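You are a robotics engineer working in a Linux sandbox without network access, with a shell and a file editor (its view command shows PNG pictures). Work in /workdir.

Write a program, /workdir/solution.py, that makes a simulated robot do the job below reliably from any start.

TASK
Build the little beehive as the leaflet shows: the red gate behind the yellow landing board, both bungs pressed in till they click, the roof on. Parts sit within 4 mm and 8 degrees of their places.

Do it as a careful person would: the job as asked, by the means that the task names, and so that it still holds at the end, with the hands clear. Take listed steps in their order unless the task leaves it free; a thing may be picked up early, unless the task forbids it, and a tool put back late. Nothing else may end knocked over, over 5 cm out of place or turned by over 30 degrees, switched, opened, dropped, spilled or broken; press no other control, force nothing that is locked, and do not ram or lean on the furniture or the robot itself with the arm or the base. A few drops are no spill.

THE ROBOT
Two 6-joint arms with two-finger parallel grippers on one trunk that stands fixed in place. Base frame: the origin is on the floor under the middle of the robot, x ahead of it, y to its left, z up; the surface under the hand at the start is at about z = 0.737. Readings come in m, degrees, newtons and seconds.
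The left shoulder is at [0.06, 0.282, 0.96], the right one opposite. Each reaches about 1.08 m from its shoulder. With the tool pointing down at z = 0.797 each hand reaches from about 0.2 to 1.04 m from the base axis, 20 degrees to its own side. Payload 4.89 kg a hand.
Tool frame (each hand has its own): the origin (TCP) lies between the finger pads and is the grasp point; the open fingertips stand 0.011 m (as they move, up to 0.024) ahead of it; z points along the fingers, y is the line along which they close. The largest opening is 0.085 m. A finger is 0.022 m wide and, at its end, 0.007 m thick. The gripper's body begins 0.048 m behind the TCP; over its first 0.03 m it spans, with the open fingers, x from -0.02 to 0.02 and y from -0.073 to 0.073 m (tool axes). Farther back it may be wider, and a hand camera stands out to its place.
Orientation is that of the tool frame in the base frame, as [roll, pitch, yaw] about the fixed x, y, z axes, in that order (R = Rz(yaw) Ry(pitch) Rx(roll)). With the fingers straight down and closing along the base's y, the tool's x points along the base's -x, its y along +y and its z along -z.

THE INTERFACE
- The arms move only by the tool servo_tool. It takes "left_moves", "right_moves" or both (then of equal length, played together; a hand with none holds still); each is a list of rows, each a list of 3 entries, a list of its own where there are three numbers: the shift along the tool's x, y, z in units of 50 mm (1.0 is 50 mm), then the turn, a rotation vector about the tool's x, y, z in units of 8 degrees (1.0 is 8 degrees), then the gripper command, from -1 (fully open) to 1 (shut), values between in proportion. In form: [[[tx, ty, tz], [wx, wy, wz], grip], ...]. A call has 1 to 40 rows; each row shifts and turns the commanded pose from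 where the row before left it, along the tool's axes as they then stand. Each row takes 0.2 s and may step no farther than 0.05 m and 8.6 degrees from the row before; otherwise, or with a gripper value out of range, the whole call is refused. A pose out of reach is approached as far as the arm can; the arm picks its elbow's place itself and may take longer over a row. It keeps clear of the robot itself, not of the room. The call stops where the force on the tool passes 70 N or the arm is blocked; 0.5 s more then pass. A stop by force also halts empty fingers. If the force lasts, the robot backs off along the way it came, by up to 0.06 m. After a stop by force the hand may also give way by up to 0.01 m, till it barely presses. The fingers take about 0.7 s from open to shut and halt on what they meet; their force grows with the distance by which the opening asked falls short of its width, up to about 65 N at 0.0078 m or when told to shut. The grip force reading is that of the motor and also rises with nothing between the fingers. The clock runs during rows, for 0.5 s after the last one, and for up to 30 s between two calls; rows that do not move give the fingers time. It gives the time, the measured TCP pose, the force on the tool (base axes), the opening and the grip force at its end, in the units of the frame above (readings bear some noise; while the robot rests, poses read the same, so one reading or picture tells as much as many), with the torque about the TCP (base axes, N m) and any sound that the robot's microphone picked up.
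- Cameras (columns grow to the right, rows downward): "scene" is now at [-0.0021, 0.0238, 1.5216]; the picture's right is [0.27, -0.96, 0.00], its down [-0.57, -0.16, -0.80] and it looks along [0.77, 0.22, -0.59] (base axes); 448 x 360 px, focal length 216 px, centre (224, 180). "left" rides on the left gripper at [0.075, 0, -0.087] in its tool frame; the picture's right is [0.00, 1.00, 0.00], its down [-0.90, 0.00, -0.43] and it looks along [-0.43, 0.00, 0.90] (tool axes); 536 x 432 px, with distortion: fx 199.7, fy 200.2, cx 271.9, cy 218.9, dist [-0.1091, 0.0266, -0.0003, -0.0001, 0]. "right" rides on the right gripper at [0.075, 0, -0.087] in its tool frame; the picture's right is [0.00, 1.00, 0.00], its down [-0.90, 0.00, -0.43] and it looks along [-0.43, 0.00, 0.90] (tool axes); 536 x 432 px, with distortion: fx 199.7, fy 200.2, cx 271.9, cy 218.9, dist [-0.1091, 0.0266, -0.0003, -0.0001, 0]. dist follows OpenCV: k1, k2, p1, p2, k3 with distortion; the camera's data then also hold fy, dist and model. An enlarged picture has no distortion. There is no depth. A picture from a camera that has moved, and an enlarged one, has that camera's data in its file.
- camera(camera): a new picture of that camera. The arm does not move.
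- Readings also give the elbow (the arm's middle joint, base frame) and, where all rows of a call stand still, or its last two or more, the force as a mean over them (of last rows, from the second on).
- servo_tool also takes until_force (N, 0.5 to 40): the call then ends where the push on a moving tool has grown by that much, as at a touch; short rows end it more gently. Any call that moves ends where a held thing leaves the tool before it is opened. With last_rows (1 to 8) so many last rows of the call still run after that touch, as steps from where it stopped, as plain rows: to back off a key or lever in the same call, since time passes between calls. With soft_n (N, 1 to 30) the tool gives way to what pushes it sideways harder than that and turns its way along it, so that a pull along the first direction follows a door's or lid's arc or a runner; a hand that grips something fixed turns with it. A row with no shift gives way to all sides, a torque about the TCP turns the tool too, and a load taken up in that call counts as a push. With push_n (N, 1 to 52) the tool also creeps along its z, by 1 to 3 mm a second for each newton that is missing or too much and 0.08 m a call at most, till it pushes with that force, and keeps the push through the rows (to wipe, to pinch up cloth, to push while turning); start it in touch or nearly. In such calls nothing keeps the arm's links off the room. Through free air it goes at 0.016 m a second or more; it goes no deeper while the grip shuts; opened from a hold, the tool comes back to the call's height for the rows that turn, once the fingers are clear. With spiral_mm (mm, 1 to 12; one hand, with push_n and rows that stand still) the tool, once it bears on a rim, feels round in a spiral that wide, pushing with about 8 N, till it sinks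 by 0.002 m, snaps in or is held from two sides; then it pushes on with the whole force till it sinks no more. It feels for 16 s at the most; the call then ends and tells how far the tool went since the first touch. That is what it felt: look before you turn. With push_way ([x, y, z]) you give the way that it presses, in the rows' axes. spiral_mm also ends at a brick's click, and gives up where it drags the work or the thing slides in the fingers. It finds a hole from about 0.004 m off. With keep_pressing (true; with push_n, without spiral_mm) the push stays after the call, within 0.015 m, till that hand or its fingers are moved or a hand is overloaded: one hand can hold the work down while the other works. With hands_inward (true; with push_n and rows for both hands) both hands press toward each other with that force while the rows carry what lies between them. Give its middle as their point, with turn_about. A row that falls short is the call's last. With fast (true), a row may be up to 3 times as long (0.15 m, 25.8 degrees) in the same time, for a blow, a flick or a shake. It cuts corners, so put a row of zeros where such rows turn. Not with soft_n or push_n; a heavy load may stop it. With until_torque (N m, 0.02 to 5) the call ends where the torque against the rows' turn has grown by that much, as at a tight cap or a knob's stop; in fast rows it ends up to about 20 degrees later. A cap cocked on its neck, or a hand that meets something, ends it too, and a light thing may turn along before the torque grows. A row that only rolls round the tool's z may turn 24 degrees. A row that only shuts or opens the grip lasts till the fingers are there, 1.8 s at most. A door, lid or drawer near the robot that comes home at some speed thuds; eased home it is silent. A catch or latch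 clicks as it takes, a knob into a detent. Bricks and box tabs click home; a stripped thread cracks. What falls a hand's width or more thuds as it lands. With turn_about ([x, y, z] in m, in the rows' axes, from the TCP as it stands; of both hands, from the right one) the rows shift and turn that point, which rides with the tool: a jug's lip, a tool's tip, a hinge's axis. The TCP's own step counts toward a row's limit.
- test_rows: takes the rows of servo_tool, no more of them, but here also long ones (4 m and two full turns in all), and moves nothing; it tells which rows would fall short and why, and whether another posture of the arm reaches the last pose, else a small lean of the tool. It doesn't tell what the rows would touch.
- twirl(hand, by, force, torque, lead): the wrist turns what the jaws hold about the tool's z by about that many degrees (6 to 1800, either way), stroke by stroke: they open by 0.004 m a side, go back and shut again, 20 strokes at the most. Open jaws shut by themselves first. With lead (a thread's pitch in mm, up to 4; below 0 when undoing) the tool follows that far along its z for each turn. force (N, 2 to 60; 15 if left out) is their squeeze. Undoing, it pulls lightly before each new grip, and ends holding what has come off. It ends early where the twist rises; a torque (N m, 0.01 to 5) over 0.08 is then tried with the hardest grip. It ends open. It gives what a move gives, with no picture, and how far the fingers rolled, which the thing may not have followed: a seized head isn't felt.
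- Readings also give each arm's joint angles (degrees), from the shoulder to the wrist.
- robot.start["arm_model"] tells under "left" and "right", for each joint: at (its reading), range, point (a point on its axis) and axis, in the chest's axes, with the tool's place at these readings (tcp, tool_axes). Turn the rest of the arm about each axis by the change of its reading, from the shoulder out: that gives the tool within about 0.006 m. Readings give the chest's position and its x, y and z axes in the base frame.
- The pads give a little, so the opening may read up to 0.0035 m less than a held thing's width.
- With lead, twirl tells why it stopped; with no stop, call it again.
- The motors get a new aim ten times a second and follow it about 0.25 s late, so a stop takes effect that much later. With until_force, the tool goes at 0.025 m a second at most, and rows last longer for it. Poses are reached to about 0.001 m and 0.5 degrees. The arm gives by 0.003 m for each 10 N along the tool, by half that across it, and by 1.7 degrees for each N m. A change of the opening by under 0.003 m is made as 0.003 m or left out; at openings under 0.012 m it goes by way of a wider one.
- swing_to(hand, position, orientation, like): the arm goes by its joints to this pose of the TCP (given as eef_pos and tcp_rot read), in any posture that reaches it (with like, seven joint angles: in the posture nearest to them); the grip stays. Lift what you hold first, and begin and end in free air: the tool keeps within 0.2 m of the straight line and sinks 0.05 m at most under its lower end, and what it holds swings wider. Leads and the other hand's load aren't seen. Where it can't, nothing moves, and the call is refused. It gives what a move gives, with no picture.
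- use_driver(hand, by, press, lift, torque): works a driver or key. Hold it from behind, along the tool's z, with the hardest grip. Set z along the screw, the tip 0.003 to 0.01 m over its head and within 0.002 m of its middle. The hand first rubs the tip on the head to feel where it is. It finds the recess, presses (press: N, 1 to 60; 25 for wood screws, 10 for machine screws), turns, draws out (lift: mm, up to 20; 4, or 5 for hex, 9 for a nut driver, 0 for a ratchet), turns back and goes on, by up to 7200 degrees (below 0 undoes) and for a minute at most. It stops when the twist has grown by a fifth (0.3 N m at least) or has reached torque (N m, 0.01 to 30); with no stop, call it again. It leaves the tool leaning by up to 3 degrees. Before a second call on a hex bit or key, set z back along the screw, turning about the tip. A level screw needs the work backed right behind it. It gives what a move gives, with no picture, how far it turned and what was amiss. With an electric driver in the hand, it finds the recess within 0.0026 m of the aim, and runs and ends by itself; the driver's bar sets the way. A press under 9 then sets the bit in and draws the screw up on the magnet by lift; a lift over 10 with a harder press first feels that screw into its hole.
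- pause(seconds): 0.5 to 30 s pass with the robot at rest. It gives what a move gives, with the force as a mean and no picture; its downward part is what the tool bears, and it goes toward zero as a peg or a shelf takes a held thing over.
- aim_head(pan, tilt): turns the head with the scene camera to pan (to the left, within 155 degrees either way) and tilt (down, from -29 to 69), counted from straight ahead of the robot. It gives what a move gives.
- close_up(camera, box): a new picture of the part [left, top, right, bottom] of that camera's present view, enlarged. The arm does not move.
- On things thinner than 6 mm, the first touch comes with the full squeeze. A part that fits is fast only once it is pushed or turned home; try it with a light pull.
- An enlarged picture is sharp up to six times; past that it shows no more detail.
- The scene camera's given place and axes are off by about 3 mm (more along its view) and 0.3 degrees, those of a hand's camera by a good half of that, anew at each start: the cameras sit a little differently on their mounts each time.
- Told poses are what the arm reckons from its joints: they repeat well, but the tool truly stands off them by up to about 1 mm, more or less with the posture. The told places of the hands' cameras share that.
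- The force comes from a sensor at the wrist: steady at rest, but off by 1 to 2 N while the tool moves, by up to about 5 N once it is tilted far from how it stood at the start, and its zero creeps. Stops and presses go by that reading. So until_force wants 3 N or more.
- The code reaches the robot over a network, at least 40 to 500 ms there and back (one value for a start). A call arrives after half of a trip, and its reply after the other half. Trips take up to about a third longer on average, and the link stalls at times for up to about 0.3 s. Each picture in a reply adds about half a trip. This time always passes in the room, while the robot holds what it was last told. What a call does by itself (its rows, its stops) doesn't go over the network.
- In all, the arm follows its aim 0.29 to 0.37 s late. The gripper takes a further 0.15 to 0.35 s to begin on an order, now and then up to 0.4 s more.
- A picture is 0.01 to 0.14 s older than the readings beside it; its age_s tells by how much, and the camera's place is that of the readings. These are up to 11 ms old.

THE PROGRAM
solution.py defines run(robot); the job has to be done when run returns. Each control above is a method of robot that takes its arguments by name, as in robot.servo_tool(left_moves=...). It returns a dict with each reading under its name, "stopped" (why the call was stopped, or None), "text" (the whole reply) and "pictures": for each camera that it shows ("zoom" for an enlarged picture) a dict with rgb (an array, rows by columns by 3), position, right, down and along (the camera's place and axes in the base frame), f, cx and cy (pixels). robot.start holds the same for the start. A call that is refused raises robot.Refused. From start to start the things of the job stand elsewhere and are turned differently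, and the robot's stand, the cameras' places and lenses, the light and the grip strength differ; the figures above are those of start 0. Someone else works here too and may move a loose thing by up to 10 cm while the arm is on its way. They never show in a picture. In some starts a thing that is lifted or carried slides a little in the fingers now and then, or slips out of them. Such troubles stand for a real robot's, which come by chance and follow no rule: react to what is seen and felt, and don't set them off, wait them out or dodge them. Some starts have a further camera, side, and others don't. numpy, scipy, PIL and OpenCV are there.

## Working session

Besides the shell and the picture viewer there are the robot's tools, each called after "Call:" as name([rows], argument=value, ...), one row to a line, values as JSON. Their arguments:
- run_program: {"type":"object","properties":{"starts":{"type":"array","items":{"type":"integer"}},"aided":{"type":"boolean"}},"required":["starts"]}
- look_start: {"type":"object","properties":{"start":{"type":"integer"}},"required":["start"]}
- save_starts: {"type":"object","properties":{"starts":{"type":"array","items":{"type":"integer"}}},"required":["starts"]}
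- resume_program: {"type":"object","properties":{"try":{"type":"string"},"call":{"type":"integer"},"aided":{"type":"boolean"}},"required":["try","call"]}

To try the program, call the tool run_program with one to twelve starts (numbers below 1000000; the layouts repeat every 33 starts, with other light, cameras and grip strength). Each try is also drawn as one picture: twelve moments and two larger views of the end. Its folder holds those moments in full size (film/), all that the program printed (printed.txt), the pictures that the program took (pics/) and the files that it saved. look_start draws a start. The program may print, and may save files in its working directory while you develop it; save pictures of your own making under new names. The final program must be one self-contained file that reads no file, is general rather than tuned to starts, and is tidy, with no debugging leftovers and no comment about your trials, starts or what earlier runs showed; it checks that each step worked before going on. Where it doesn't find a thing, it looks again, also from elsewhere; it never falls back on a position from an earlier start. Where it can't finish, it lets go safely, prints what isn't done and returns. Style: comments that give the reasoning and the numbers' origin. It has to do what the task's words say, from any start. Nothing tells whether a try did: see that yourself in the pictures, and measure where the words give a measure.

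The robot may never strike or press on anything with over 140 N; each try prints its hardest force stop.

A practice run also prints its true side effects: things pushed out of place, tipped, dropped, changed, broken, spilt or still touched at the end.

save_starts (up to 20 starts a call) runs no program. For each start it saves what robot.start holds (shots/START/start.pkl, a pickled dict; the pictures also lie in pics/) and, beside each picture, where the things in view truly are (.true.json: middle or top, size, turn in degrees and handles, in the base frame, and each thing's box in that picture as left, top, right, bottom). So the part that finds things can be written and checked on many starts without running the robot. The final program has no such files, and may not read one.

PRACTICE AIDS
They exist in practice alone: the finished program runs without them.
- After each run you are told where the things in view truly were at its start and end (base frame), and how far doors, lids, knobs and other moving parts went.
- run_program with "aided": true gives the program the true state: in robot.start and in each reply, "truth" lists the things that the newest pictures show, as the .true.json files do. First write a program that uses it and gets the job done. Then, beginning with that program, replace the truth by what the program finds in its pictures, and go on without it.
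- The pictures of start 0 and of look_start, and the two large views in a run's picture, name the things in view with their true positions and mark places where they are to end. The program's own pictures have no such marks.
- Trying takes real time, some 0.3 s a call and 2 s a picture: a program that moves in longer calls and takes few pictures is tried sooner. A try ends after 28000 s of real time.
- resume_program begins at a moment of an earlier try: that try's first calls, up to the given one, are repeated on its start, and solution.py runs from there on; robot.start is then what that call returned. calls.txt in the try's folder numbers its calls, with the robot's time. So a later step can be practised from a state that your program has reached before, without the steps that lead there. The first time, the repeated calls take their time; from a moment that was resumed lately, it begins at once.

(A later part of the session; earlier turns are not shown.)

View /workdir/tmp/a.png

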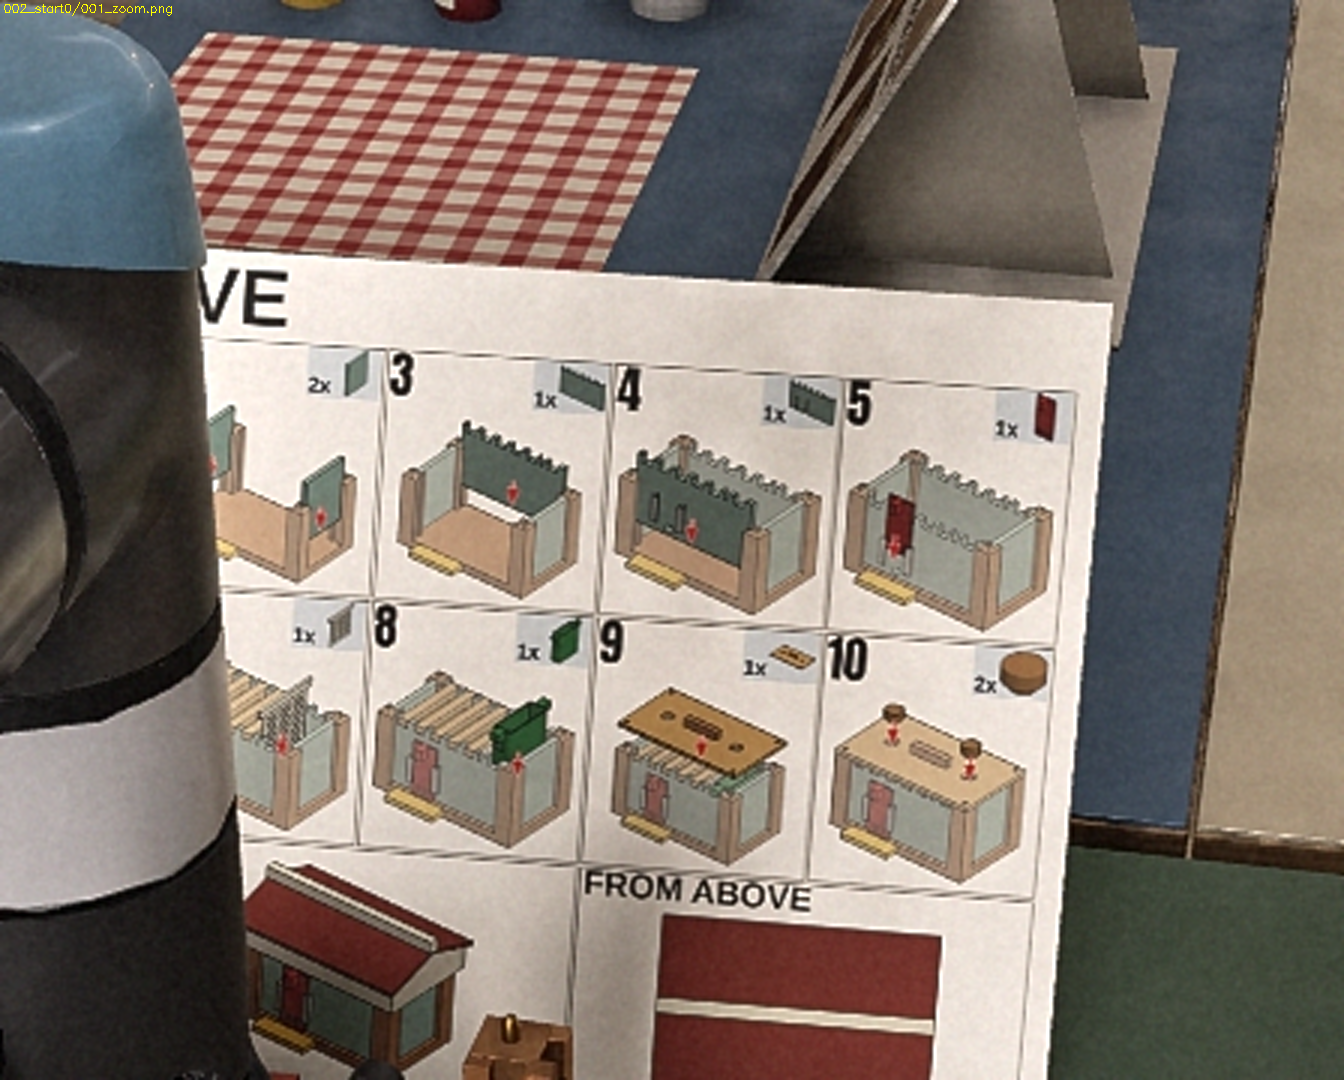

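View /workdir/tmp/b.png

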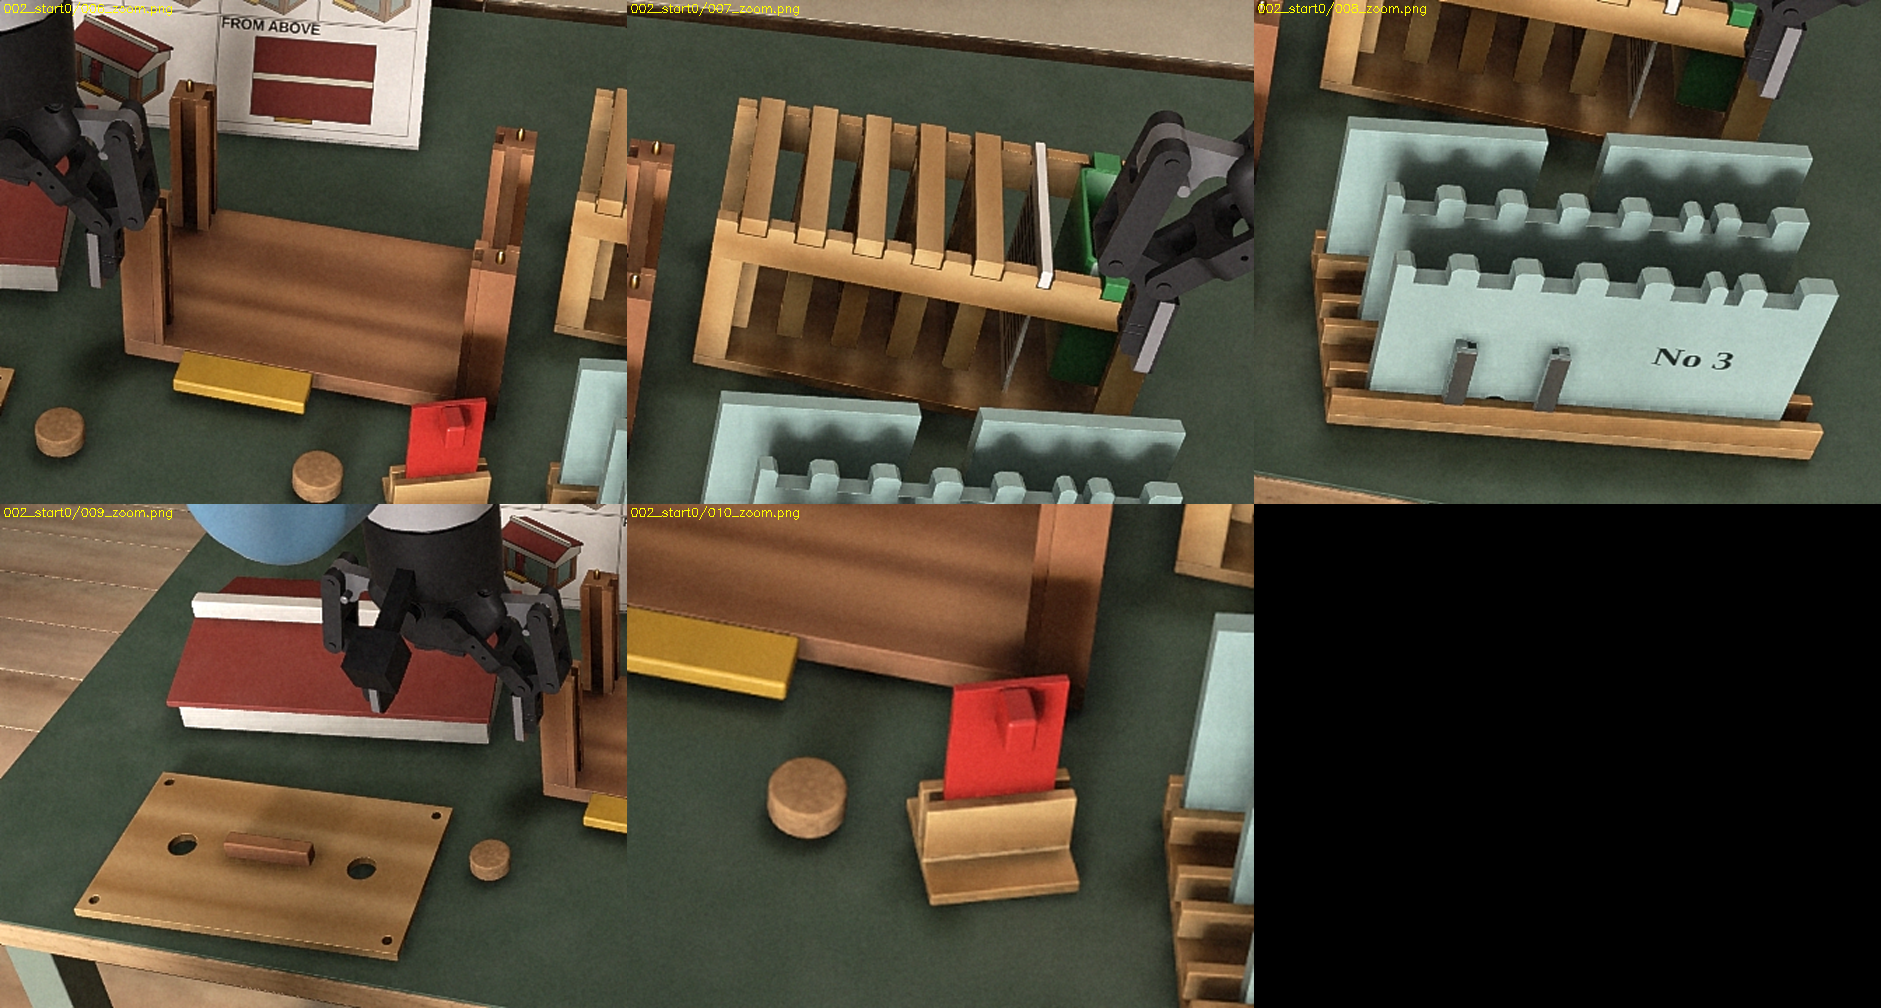

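```bash
cd /workdir; cat > tmp/ls.py <<'EOF'
import pickle,json,sys,cv2,numpy as np,glob
ims=[]
for s in range(20):
    st=pickle.load(open(f'shots/{s}/start.pkl','rb'))
    T={}
    for f in glob.glob(f'shots/{s}/pics/*.true.json'):
        for t in json.load(open(f))['things']:
            T[(t['name'],tuple(t['centre']))]=t
    print('== ',s,st['left_eef_pos'],st['right_eef_pos'],st['head pan, tilt'],list(st['pictures']),st['pictures']['scene']['f'],st['pictures']['left']['f'])
    o=[]
    seen=set()
    for k in sorted(T):
        t=T[k]
        if t['name'] in('wax frame','end wall','queen excluder'):continue
        o.append(f"{t['name'][:9]} {t['centre'][0]:.2f},{t['centre'][1]:.2f},{t['foot_top_z'][0]:.3f},{t['yaw']:.0f}")
    print('   ',' | '.join(o))
    ims.append(st['pictures']['scene']['rgb'][90:300,80:380,::-1])
M=np.vstack([np.hstack(ims[i*4:i*4+4]) for i in range(5)])
cv2.imwrite('tmp/a.png',cv2.resize(M,None,fx=1.6,fy=1.6,interpolation=cv2.INTER_CUBIC))
EOF
python3 tmp/ls.py
```

```text
==  0 [0.5351, 0.2851, 1.0013] [0.5272, -0.1908, 1.0769] [15.8, 36.5] ['scene', 'right', 'left'] 216.1 199.7
    cork bung 0.63,0.31,0.737,-86 | crown boa 0.59,0.48,0.737,-84 | entrance  0.64,0.07,0.745,-68 | hive floo 0.78,0.17,0.737,-88 | hive roof 0.82,0.52,0.737,-79 | numbered  0.60,-0.14,0.745,-79 | plain lon 0.65,-0.13,0.745,-79 | syrup fee 0.89,-0.21,0.765,-91
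==  1 [0.5513, 0.3077, 1.0575] [0.6129, -0.2489, 1.0924] [14.8, 44.7] ['scene', 'right', 'left'] 217.3 199.7
    cork bung 0.61,0.39,0.733,-98 | crown boa 0.62,0.55,0.733,-89 | entrance  0.65,0.07,0.740,-74 | hive floo 0.80,0.23,0.733,-4 | hive roof 0.82,0.54,0.733,-86 | numbered  0.57,-0.13,0.741,-82 | plain lon 0.62,-0.12,0.741,-82 | syrup fee 0.84,-0.17,0.761,-85
==  2 [0.5387, 0.2855, 1.004] [0.6003, -0.2492, 1.0964] [16.6, 44.9] ['scene', 'right', 'left'] 182.3 199.7
    cork bung 0.53,0.27,0.737,144 | crown boa 0.57,0.54,0.737,-78 | entrance  0.58,0.18,0.719,107 | hive floo 0.81,0.18,0.737,-166 | hive roof 0.80,0.52,0.737,-87 | numbered  0.60,-0.12,0.745,-81 | plain lon 0.65,-0.11,0.745,-81 | syrup fee 0.91,-0.21,0.765,-77
==  3 [0.5077, 0.2374, 1.0448] [0.5025, -0.2483, 1.0387] [7.9, 47.1] ['scene', 'right', 'left'] 167.9 199.7
    cork bung 0.67,0.27,0.730,-96 | crown boa 0.66,0.46,0.730,-96 | entrance  0.57,0.10,0.718,-127 | hive floo 0.78,0.12,0.730,-94 | hive roof 0.86,0.42,0.730,-97 | numbered  0.53,-0.16,0.738,-102 | plain lon 0.57,-0.17,0.738,-102 | syrup fee 0.86,-0.29,0.758,-66
==  4 [0.5957, 0.2703, 1.0942] [0.5521, -0.2365, 1.1] [12.5, 46.4] ['scene', 'right', 'left'] 167.6 199.7
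    cork bung 0.58,0.34,0.748,-84 | crown boa 0.53,0.54,0.748,-91 | entrance  0.48,0.12,0.755,-64 | hive floo 0.72,0.21,0.748,177 | hive roof 0.74,0.48,0.748,-83 | numbered  0.57,-0.15,0.756,-88 | plain lon 0.62,-0.15,0.756,-88 | syrup fee 0.81,-0.16,0.776,-86
==  5 [0.503, 0.2473, 1.1106] [0.6334, -0.2295, 1.0784] [8.1, 43.6] ['scene', 'right', 'left'] 186.3 199.7
    cork bung 0.76,0.18,0.749,-97 | crown boa 0.71,0.42,0.749,-90 | entrance  0.67,0.07,0.757,-105 | hive floo 0.91,0.15,0.749,-96 | hive roof 0.91,0.47,0.749,-89 | numbered  0.64,-0.14,0.757,-85 | plain lon 0.69,-0.13,0.757,-85 | syrup fee 0.92,-0.27,0.777,-81
==  6 [0.6196, 0.361, 1.1068] [0.5133, -0.2234, 1.1085] [15.0, 44.3] ['scene', 'right', 'left'] 212.5 199.7
    cork bung 0.62,0.26,0.744,87 | crown boa 0.63,0.51,0.744,-85 | entrance  0.57,0.09,0.751,-76 | hive floo 0.74,0.19,0.744,-89 | hive roof 0.83,0.52,0.744,-91 | numbered  0.66,-0.08,0.752,-123 | plain lon 0.70,-0.11,0.752,-123 | syrup fee 0.91,-0.22,0.772,-90
==  7 [0.5095, 0.2339, 1.0605] [0.525, -0.1972, 1.0352] [12.9, 48.8] ['scene', 'right', 'left'] 175.4 199.7
    cork bung 0.50,0.19,0.735,12 | crown boa 0.58,0.45,0.735,-95 | entrance  0.59,0.19,0.716,-23 | hive floo 0.76,0.14,0.735,-102 | hive roof 0.78,0.46,0.735,-91 | numbered  0.52,-0.14,0.743,-108 | plain lon 0.57,-0.15,0.743,-108 | syrup fee 0.81,-0.28,0.763,-74
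==  8 [0.5743, 0.1729, 1.0413] [0.5024, -0.2494, 1.1098] [7.7, 38.8] ['scene', 'right', 'left'] 191.6 199.7
    cork bung 0.66,0.17,0.746,-89 | crown boa 0.56,0.52,0.746,-80 | entrance  0.62,0.07,0.754,-120 | hive floo 0.80,0.17,0.746,-84 | hive roof 0.79,0.52,0.746,-86 | numbered  0.59,-0.18,0.754,-93 | plain lon 0.64,-0.18,0.754,-93 | syrup fee 0.87,-0.26,0.774,-104
==  9 [0.592, 0.3079, 1.0698] [0.6684, -0.2965, 1.0133] [14.2, 42.7] ['scene', 'right', 'left'] 228.4 199.7
    cork bung 0.62,0.28,0.737,-105 | crown boa 0.70,0.52,0.737,-97 | entrance  0.74,0.11,0.745,-112 | hive floo 0.90,0.16,0.737,86 | hive roof 0.91,0.48,0.737,-93 | numbered  0.63,-0.15,0.745,-86 | plain lon 0.68,-0.15,0.745,-86 | syrup fee 0.86,-0.22,0.765,-99
==  10 [0.5732, 0.2307, 1.1137] [0.6885, -0.391, 1.0667] [7.7, 44.3] ['scene', 'right', 'left'] 220.3 199.7
    cork bung 0.68,0.23,0.742,60 | crown boa 0.72,0.45,0.742,78 | entrance  0.64,0.06,0.750,-62 | hive floo 0.82,0.14,0.742,89 | hive roof 0.93,0.43,0.742,-93 | numbered  0.59,-0.17,0.750,-104 | plain lon 0.64,-0.19,0.750,-104 | syrup fee 0.84,-0.30,0.770,-104
==  11 [0.591, 0.1517, 1.0989] [0.7082, -0.36, 1.0221] [4.3, 45.0] ['scene', 'right', 'left'] 203.1 199.7
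    cork bung 0.58,0.17,0.738,-130 | crown boa 0.61,0.39,0.738,-86 | entrance  0.56,0.02,0.746,-82 | hive floo 0.76,0.08,0.738,-99 | hive roof 0.82,0.40,0.738,-94 | numbered  0.65,-0.22,0.746,-105 | plain lon 0.70,-0.23,0.746,-105 | syrup fee 0.90,-0.32,0.766,-83
==  12 [0.5297, 0.1822, 1.0893] [0.5959, -0.3241, 1.0866] [12.0, 33.9] ['scene', 'right', 'left'] 178.6 199.7
    cork bung 0.66,0.27,0.737,-152 | crown boa 0.71,0.52,0.737,-90 | entrance  0.62,0.09,0.745,-126 | hive floo 0.84,0.15,0.737,-93 | hive roof 0.93,0.45,0.737,-92 | numbered  0.61,-0.17,0.745,-102 | plain lon 0.66,-0.17,0.745,-102 | syrup fee 0.81,-0.24,0.765,-110
==  13 [0.6091, 0.1797, 1.0554] [0.5302, -0.3376, 1.026] [11.4, 47.7] ['scene', 'right', 'left'] 198.4 199.7
    cork bung 0.60,0.20,0.736,146 | crown boa 0.61,0.47,0.736,74 | entrance  0.53,0.03,0.744,-115 | hive floo 0.76,0.09,0.736,95 | hive roof 0.82,0.40,0.736,-94 | numbered  0.48,-0.15,0.744,-96 | plain lon 0.53,-0.16,0.744,-96 | syrup fee 0.82,-0.32,0.764,-64
==  14 [0.6109, 0.2969, 1.0203] [0.5266, -0.2909, 1.075] [14.8, 38.2] ['scene', 'right', 'left'] 180.9 199.7
    cork bung 0.63,0.21,0.739,-102 | crown boa 0.70,0.47,0.739,-74 | entrance  0.72,0.11,0.721,-82 | hive floo 0.88,0.15,0.739,-67 | hive roof 0.91,0.49,0.739,-83 | numbered  0.67,-0.15,0.747,-85 | plain lon 0.72,-0.14,0.747,-85 | syrup fee 0.97,-0.25,0.767,-64
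==  15 [0.6516, 0.2485, 1.0826] [0.6447, -0.3362, 1.0418] [9.9, 46.5] ['scene', 'right', 'left'] 174.5 199.7
    cork bung 0.71,0.21,0.740,-105 | crown boa 0.74,0.44,0.740,88 | entrance  0.68,0.06,0.748,-71 | hive floo 0.87,0.11,0.740,-5 | hive roof 0.94,0.42,0.740,-94 | numbered  0.59,-0.15,0.748,-83 | plain lon 0.64,-0.14,0.748,-83 | syrup fee 0.85,-0.26,0.768,-116
==  16 [0.5304, 0.1794, 1.0819] [0.6246, -0.2904, 1.102] [8.0, 45.1] ['scene', 'right', 'left'] 183.6 199.7
    cork bung 0.62,0.27,0.733,-68 | crown boa 0.60,0.44,0.733,-89 | entrance  0.56,0.06,0.741,-86 | hive floo 0.71,0.10,0.733,-89 | hive roof 0.79,0.47,0.733,-87 | numbered  0.53,-0.19,0.741,-97 | plain lon 0.58,-0.20,0.741,-97 | syrup fee 0.91,-0.16,0.761,-85
==  17 [0.6485, 0.2081, 1.0227] [0.5015, -0.2502, 1.095] [2.2, 43.4] ['scene', 'right', 'left'] 208.2 199.7
    cork bung 0.69,0.15,0.738,-153 | crown boa 0.70,0.38,0.738,-95 | entrance  0.65,-0.03,0.746,-99 | hive floo 0.86,0.07,0.738,-12 | hive roof 0.92,0.35,0.738,-96 | numbered  0.62,-0.27,0.746,-95 | plain lon 0.67,-0.28,0.746,-95 | syrup fee 0.89,-0.37,0.766,-77
==  18 [0.5165, 0.2189, 1.1106] [0.6059, -0.3256, 1.0736] [11.1, 48.8] ['scene', 'right', 'left'] 181.7 199.7
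    cork bung 0.50,0.23,0.742,43 | crown boa 0.57,0.44,0.742,-92 | entrance  0.51,0.08,0.750,-127 | hive floo 0.75,0.12,0.742,6 | hive roof 0.82,0.45,0.742,-90 | numbered  0.47,-0.20,0.750,-88 | plain lon 0.52,-0.20,0.750,-88 | syrup fee 0.81,-0.26,0.770,-62
==  19 [0.5382, 0.4192, 1.0391] [0.542, -0.1429, 1.1046] [18.2, 45.0] ['scene', 'right', 'left'] 194.1 199.7
    cork bung 0.58,0.37,0.733,25 | crown boa 0.57,0.56,0.733,-79 | entrance  0.56,0.20,0.719,36 | hive floo 0.75,0.28,0.733,-79 | hive roof 0.78,0.62,0.733,-84 | numbered  0.60,-0.07,0.741,-85 | plain lon 0.65,-0.07,0.741,-85 | syrup fee 0.93,-0.08,0.761,-50
```

View /workdir/tmp/a.png

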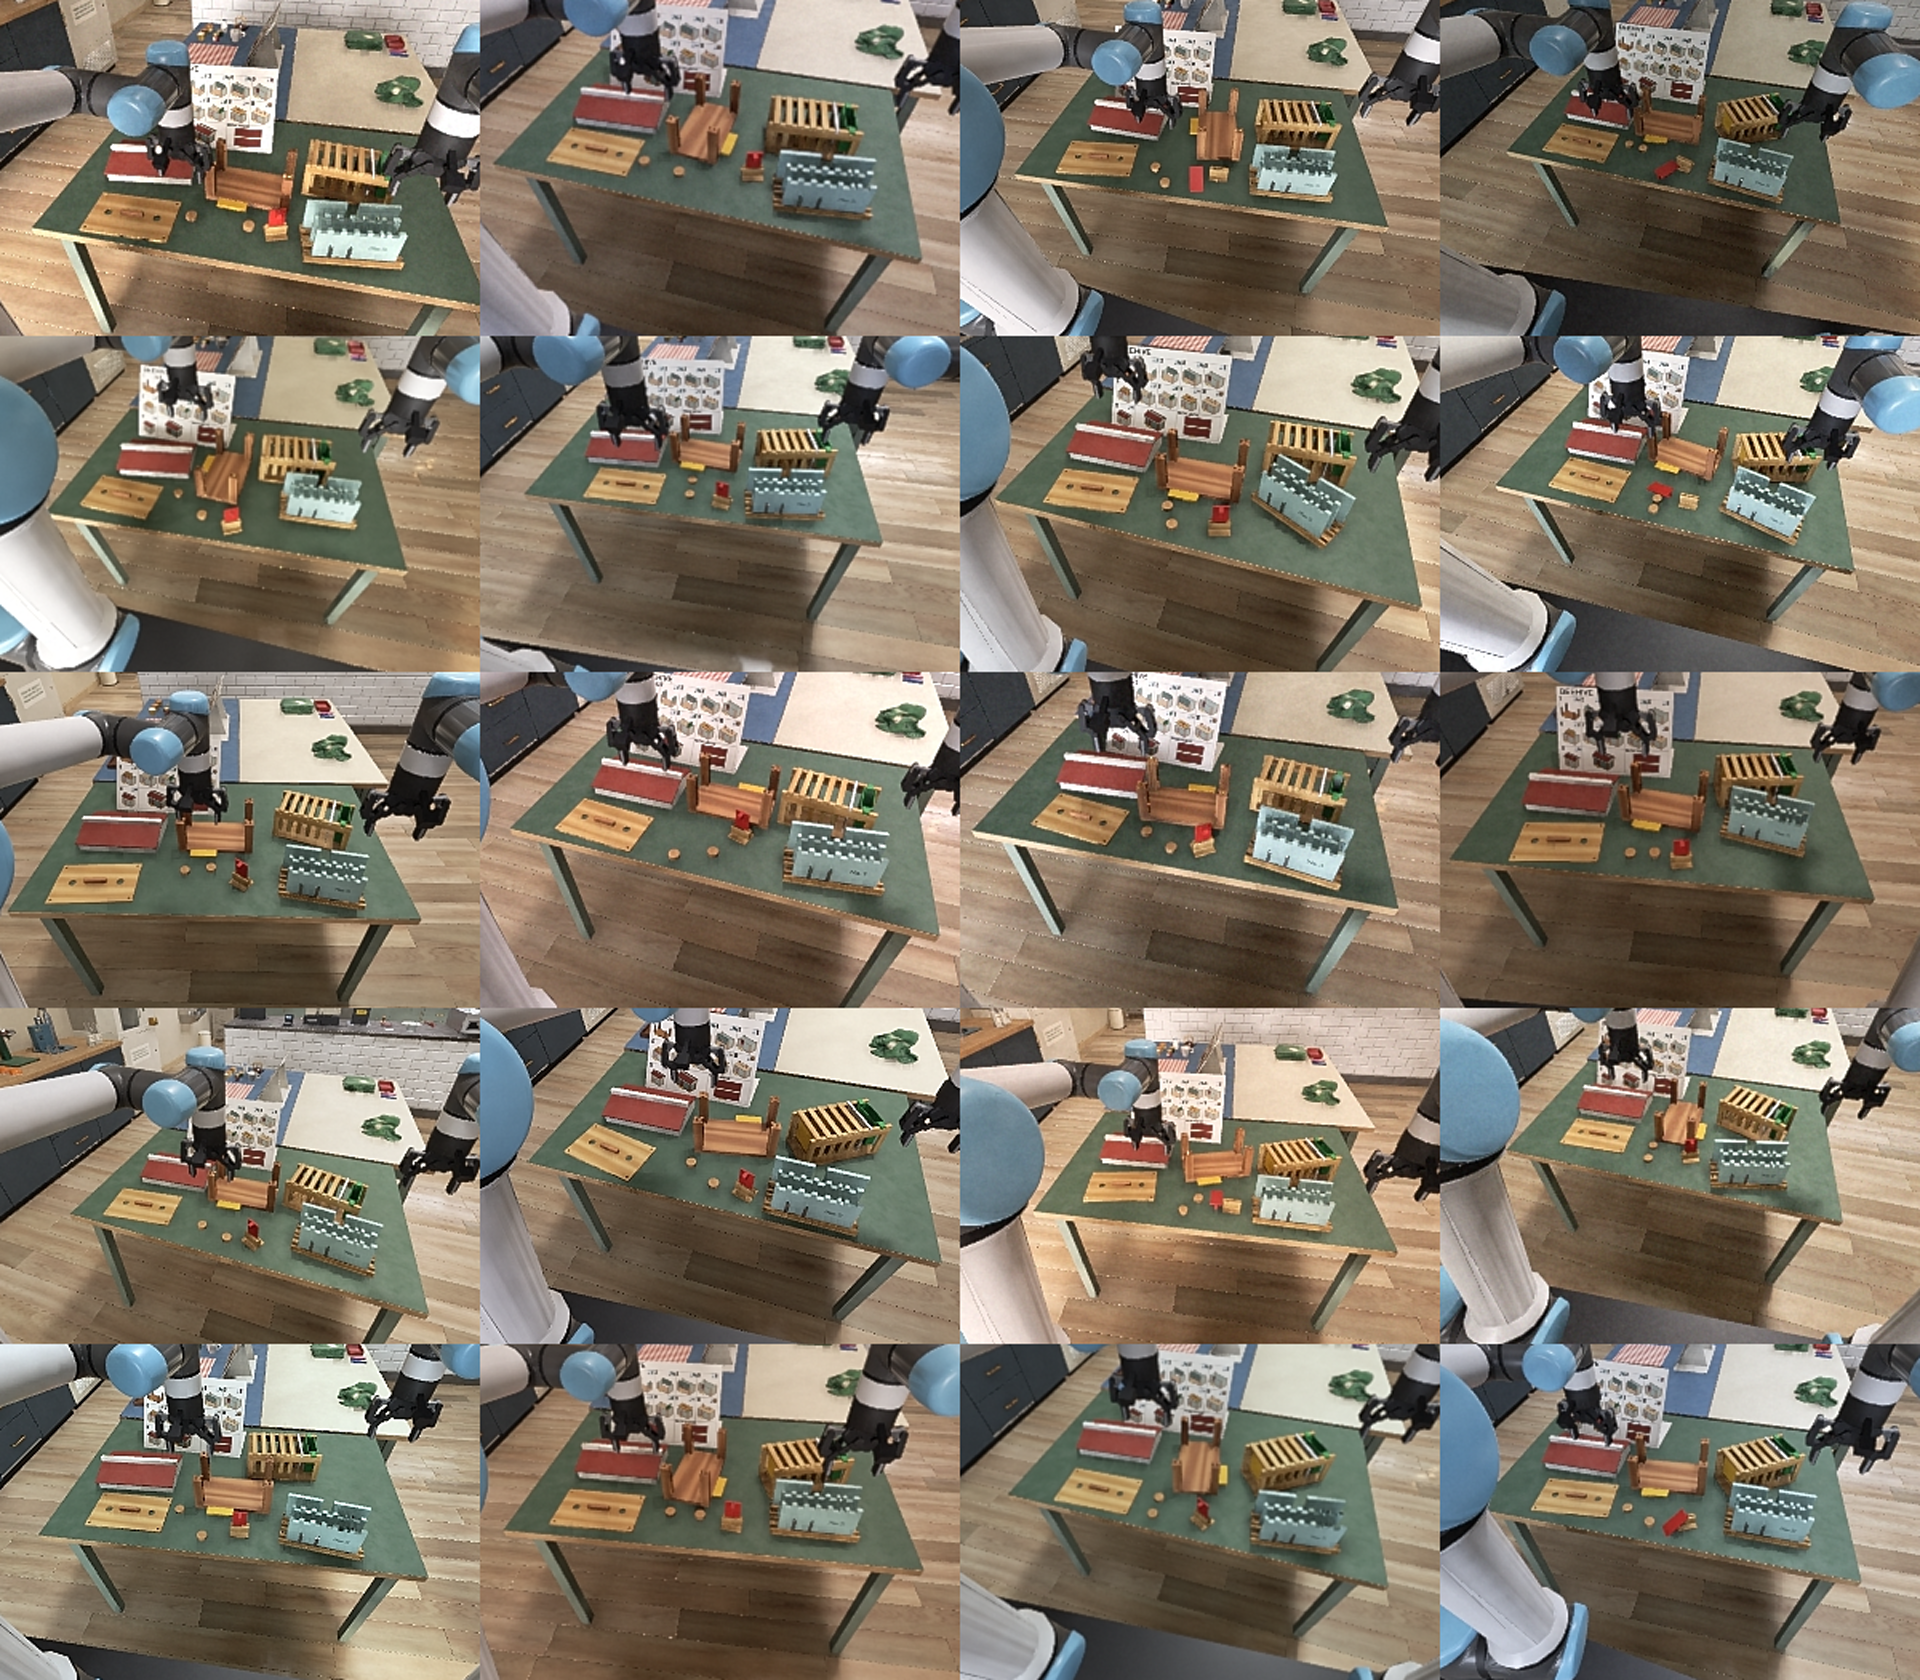

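```bash
cd /workdir; python3 - <<'EOF'
import json,glob
for s in range(20):
    T={}
    for f in glob.glob(f'shots/{s}/pics/*.true.json'):
        for t in json.load(open(f))['things']:
            T[(t['name'],tuple(t['centre']))]=t
    for k,t in T.items():
        if t['name'] in('entrance gate','cork bung'): print(s,{a:b for a,b in t.items() if a!='box'})
    print({k[0] for k in T}-{'entrance gate','cork bung','wax frame','end wall','queen excluder','syrup feeder','hive roof','crown board','hive floor','plain long wall','numbered long wall'})
EOF
cat > solution.py <<'EOF'
import numpy as np
def proj(p,X):
    d=np.array(X)-np.array(p['position'])
    z=d@np.array(p['along'])
    return p['cx']+p['f']*(d@np.array(p['right']))/z,p['cy']+p['f']*(d@np.array(p['down']))/z
def run(robot):
    T={t['name']:t for t in robot.start['truth']}
    r=robot.servo_tool(left_moves=[[[0.4,0.7,-0.2],[0,0,0],-1]]*10,right_moves=[[[0.4,-0.6,-0.2],[0,0,0],-1]]*10)
    print(r['text'], r.keys(), list(r['pictures']))
    p=robot.start['pictures']['scene']
    u,v=proj(p,T['entrance gate']['centre'])
    r=robot.close_up(camera="scene",box=[int(u-25),int(v-20),int(u+25),int(v+20)])
    c=T['hive floor']['centre']
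    u,v=proj(p,[c[0]+0.27,c[1]+0.12,0.88])
    r=robot.close_up(camera="scene",box=[int(u-45),int(v-36),int(u+45),int(v+36)])
    print(r['text'], r.keys(), {k:v for k,v in r['pictures']['zoom'].items() if k!='rgb'})
EOF
```

```text
0 {'name': 'entrance gate', 'centre': [0.637, 0.066, 0.79], 'size': [0.044, 0.022, 0.09], 'yaw': -68.0, 'tilt': 1, 'foot_top_z': [0.745, 0.835]}
0 {'name': 'cork bung', 'centre': [0.631, 0.314, 0.747], 'size': [0.032, 0.031, 0.02], 'yaw': -86.0, 'tilt': 0, 'foot_top_z': [0.737, 0.757]}
set()
1 {'name': 'entrance gate', 'centre': [0.646, 0.067, 0.785], 'size': [0.044, 0.022, 0.09], 'yaw': -74.0, 'tilt': 1, 'foot_top_z': [0.74, 0.831]}
1 {'name': 'cork bung', 'centre': [0.615, 0.386, 0.743], 'size': [0.032, 0.031, 0.02], 'yaw': -98.0, 'tilt': 0, 'foot_top_z': [0.733, 0.753]}
set()
2 {'name': 'entrance gate', 'centre': [0.579, 0.181, 0.741], 'size': [0.044, 0.022, 0.09], 'yaw': 107.0, 'tilt': 75, 'foot_top_z': [0.719, 0.763]}
2 {'name': 'cork bung', 'centre': [0.532, 0.274, 0.747], 'size': [0.032, 0.031, 0.02], 'yaw': 144.0, 'tilt': 0, 'foot_top_z': [0.737, 0.757]}
set()
3 {'name': 'entrance gate', 'centre': [0.571, 0.104, 0.737], 'size': [0.044, 0.022, 0.09], 'yaw': -127.0, 'tilt': 80, 'foot_top_z': [0.718, 0.755]}
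3 {'name': 'cork bung', 'centre': [0.67, 0.267, 0.74], 'size': [0.032, 0.031, 0.02], 'yaw': -96.0, 'tilt': 0, 'foot_top_z': [0.73, 0.75]}
set()
4 {'name': 'entrance gate', 'centre': [0.482, 0.119, 0.801], 'size': [0.044, 0.022, 0.09], 'yaw': -64.0, 'tilt': 1, 'foot_top_z': [0.755, 0.846]}
4 {'name': 'cork bung', 'centre': [0.583, 0.343, 0.758], 'size': [0.032, 0.031, 0.02], 'yaw': -84.0, 'tilt': 0, 'foot_top_z': [0.748, 0.768]}
set()
5 {'name': 'entrance gate', 'centre': [0.667, 0.071, 0.802], 'size': [0.044, 0.022, 0.09], 'yaw': -105.0, 'tilt': 1, 'foot_top_z': [0.757, 0.847]}
5 {'name': 'cork bung', 'centre': [0.76, 0.185, 0.759], 'size': [0.032, 0.031, 0.02], 'yaw': -97.0, 'tilt': 0, 'foot_top_z': [0.749, 0.769]}
set()
6 {'name': 'entrance gate', 'centre': [0.573, 0.094, 0.796], 'size': [0.044, 0.022, 0.09], 'yaw': -76.0, 'tilt': 1, 'foot_top_z': [0.751, 0.842]}
6 {'name': 'cork bung', 'centre': [0.616, 0.259, 0.754], 'size': [0.032, 0.031, 0.02], 'yaw': 87.0, 'tilt': 0, 'foot_top_z': [0.744, 0.764]}
set()
7 {'name': 'entrance gate', 'centre': [0.587, 0.19, 0.739], 'size': [0.044, 0.022, 0.09], 'yaw': -23.0, 'tilt': 75, 'foot_top_z': [0.716, 0.761]}
7 {'name': 'cork bung', 'centre': [0.5, 0.192, 0.745], 'size': [0.032, 0.031, 0.02], 'yaw': 12.0, 'tilt': 0, 'foot_top_z': [0.735, 0.755]}
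set()
8 {'name': 'entrance gate', 'centre': [0.617, 0.07, 0.799], 'size': [0.044, 0.022, 0.09], 'yaw': -120.0, 'tilt': 1, 'foot_top_z': [0.754, 0.844]}
8 {'name': 'cork bung', 'centre': [0.663, 0.17, 0.756], 'size': [0.032, 0.031, 0.02], 'yaw': -89.0, 'tilt': 0, 'foot_top_z': [0.746, 0.766]}
set()
9 {'name': 'entrance gate', 'centre': [0.742, 0.114, 0.79], 'size': [0.044, 0.022, 0.09], 'yaw': -112.0, 'tilt': 1, 'foot_top_z': [0.745, 0.835]}
9 {'name': 'cork bung', 'centre': [0.622, 0.275, 0.747], 'size': [0.032, 0.031, 0.02], 'yaw': -105.0, 'tilt': 0, 'foot_top_z': [0.737, 0.757]}
set()
10 {'name': 'entrance gate', 'centre': [0.64, 0.062, 0.795], 'size': [0.044, 0.022, 0.09], 'yaw': -62.0, 'tilt': 1, 'foot_top_z': [0.75, 0.84]}
10 {'name': 'cork bung', 'centre': [0.68, 0.234, 0.752], 'size': [0.032, 0.031, 0.02], 'yaw': 60.0, 'tilt': 0, 'foot_top_z': [0.742, 0.762]}
set()
11 {'name': 'entrance gate', 'centre': [0.559, 0.016, 0.791], 'size': [0.044, 0.022, 0.09], 'yaw': -82.0, 'tilt': 1, 'foot_top_z': [0.746, 0.836]}
11 {'name': 'cork bung', 'centre': [0.578, 0.166, 0.748], 'size': [0.032, 0.031, 0.02], 'yaw': -130.0, 'tilt': 0, 'foot_top_z': [0.738, 0.758]}
set()
12 {'name': 'entrance gate', 'centre': [0.623, 0.089, 0.79], 'size': [0.044, 0.022, 0.09], 'yaw': -126.0, 'tilt': 1, 'foot_top_z': [0.745, 0.836]}
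12 {'name': 'cork bung', 'centre': [0.656, 0.266, 0.747], 'size': [0.032, 0.031, 0.02], 'yaw': -152.0, 'tilt': 0, 'foot_top_z': [0.737, 0.757]}
set()
13 {'name': 'entrance gate', 'centre': [0.527, 0.028, 0.789], 'size': [0.044, 0.022, 0.09], 'yaw': -115.0, 'tilt': 1, 'foot_top_z': [0.744, 0.834]}
13 {'name': 'cork bung', 'centre': [0.605, 0.201, 0.746], 'size': [0.032, 0.031, 0.02], 'yaw': 146.0, 'tilt': 0, 'foot_top_z': [0.736, 0.756]}
set()
14 {'name': 'entrance gate', 'centre': [0.718, 0.112, 0.743], 'size': [0.044, 0.022, 0.09], 'yaw': -82.0, 'tilt': 75, 'foot_top_z': [0.721, 0.765]}
14 {'name': 'cork bung', 'centre': [0.633, 0.213, 0.749], 'size': [0.032, 0.031, 0.02], 'yaw': -102.0, 'tilt': 0, 'foot_top_z': [0.739, 0.759]}
set()
15 {'name': 'entrance gate', 'centre': [0.676, 0.059, 0.793], 'size': [0.044, 0.022, 0.09], 'yaw': -71.0, 'tilt': 1, 'foot_top_z': [0.748, 0.838]}
15 {'name': 'cork bung', 'centre': [0.713, 0.208, 0.75], 'size': [0.032, 0.031, 0.02], 'yaw': -105.0, 'tilt': 0, 'foot_top_z': [0.74, 0.76]}
set()
16 {'name': 'entrance gate', 'centre': [0.559, 0.061, 0.786], 'size': [0.044, 0.022, 0.09], 'yaw': -86.0, 'tilt': 1, 'foot_top_z': [0.741, 0.831]}
16 {'name': 'cork bung', 'centre': [0.624, 0.274, 0.743], 'size': [0.032, 0.031, 0.02], 'yaw': -68.0, 'tilt': 0, 'foot_top_z': [0.733, 0.753]}
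set()
17 {'name': 'entrance gate', 'centre': [0.647, -0.034, 0.791], 'size': [0.044, 0.022, 0.09], 'yaw': -99.0, 'tilt': 1, 'foot_top_z': [0.746, 0.836]}
17 {'name': 'cork bung', 'centre': [0.689, 0.153, 0.748], 'size': [0.032, 0.031, 0.02], 'yaw': -153.0, 'tilt': 0, 'foot_top_z': [0.738, 0.758]}
set()
18 {'name': 'entrance gate', 'centre': [0.508, 0.083, 0.795], 'size': [0.044, 0.022, 0.09], 'yaw': -127.0, 'tilt': 1, 'foot_top_z': [0.75, 0.84]}
18 {'name': 'cork bung', 'centre': [0.502, 0.235, 0.752], 'size': [0.032, 0.031, 0.02], 'yaw': 43.0, 'tilt': 0, 'foot_top_z': [0.742, 0.762]}
set()
19 {'name': 'entrance gate', 'centre': [0.557, 0.196, 0.758], 'size': [0.044, 0.022, 0.09], 'yaw': 36.0, 'tilt': 46, 'foot_top_z': [0.719, 0.797]}
19 {'name': 'cork bung', 'centre': [0.578, 0.368, 0.743], 'size': [0.032, 0.031, 0.02], 'yaw': 25.0, 'tilt': 0, 'foot_top_z': [0.733, 0.753]}
set()
```

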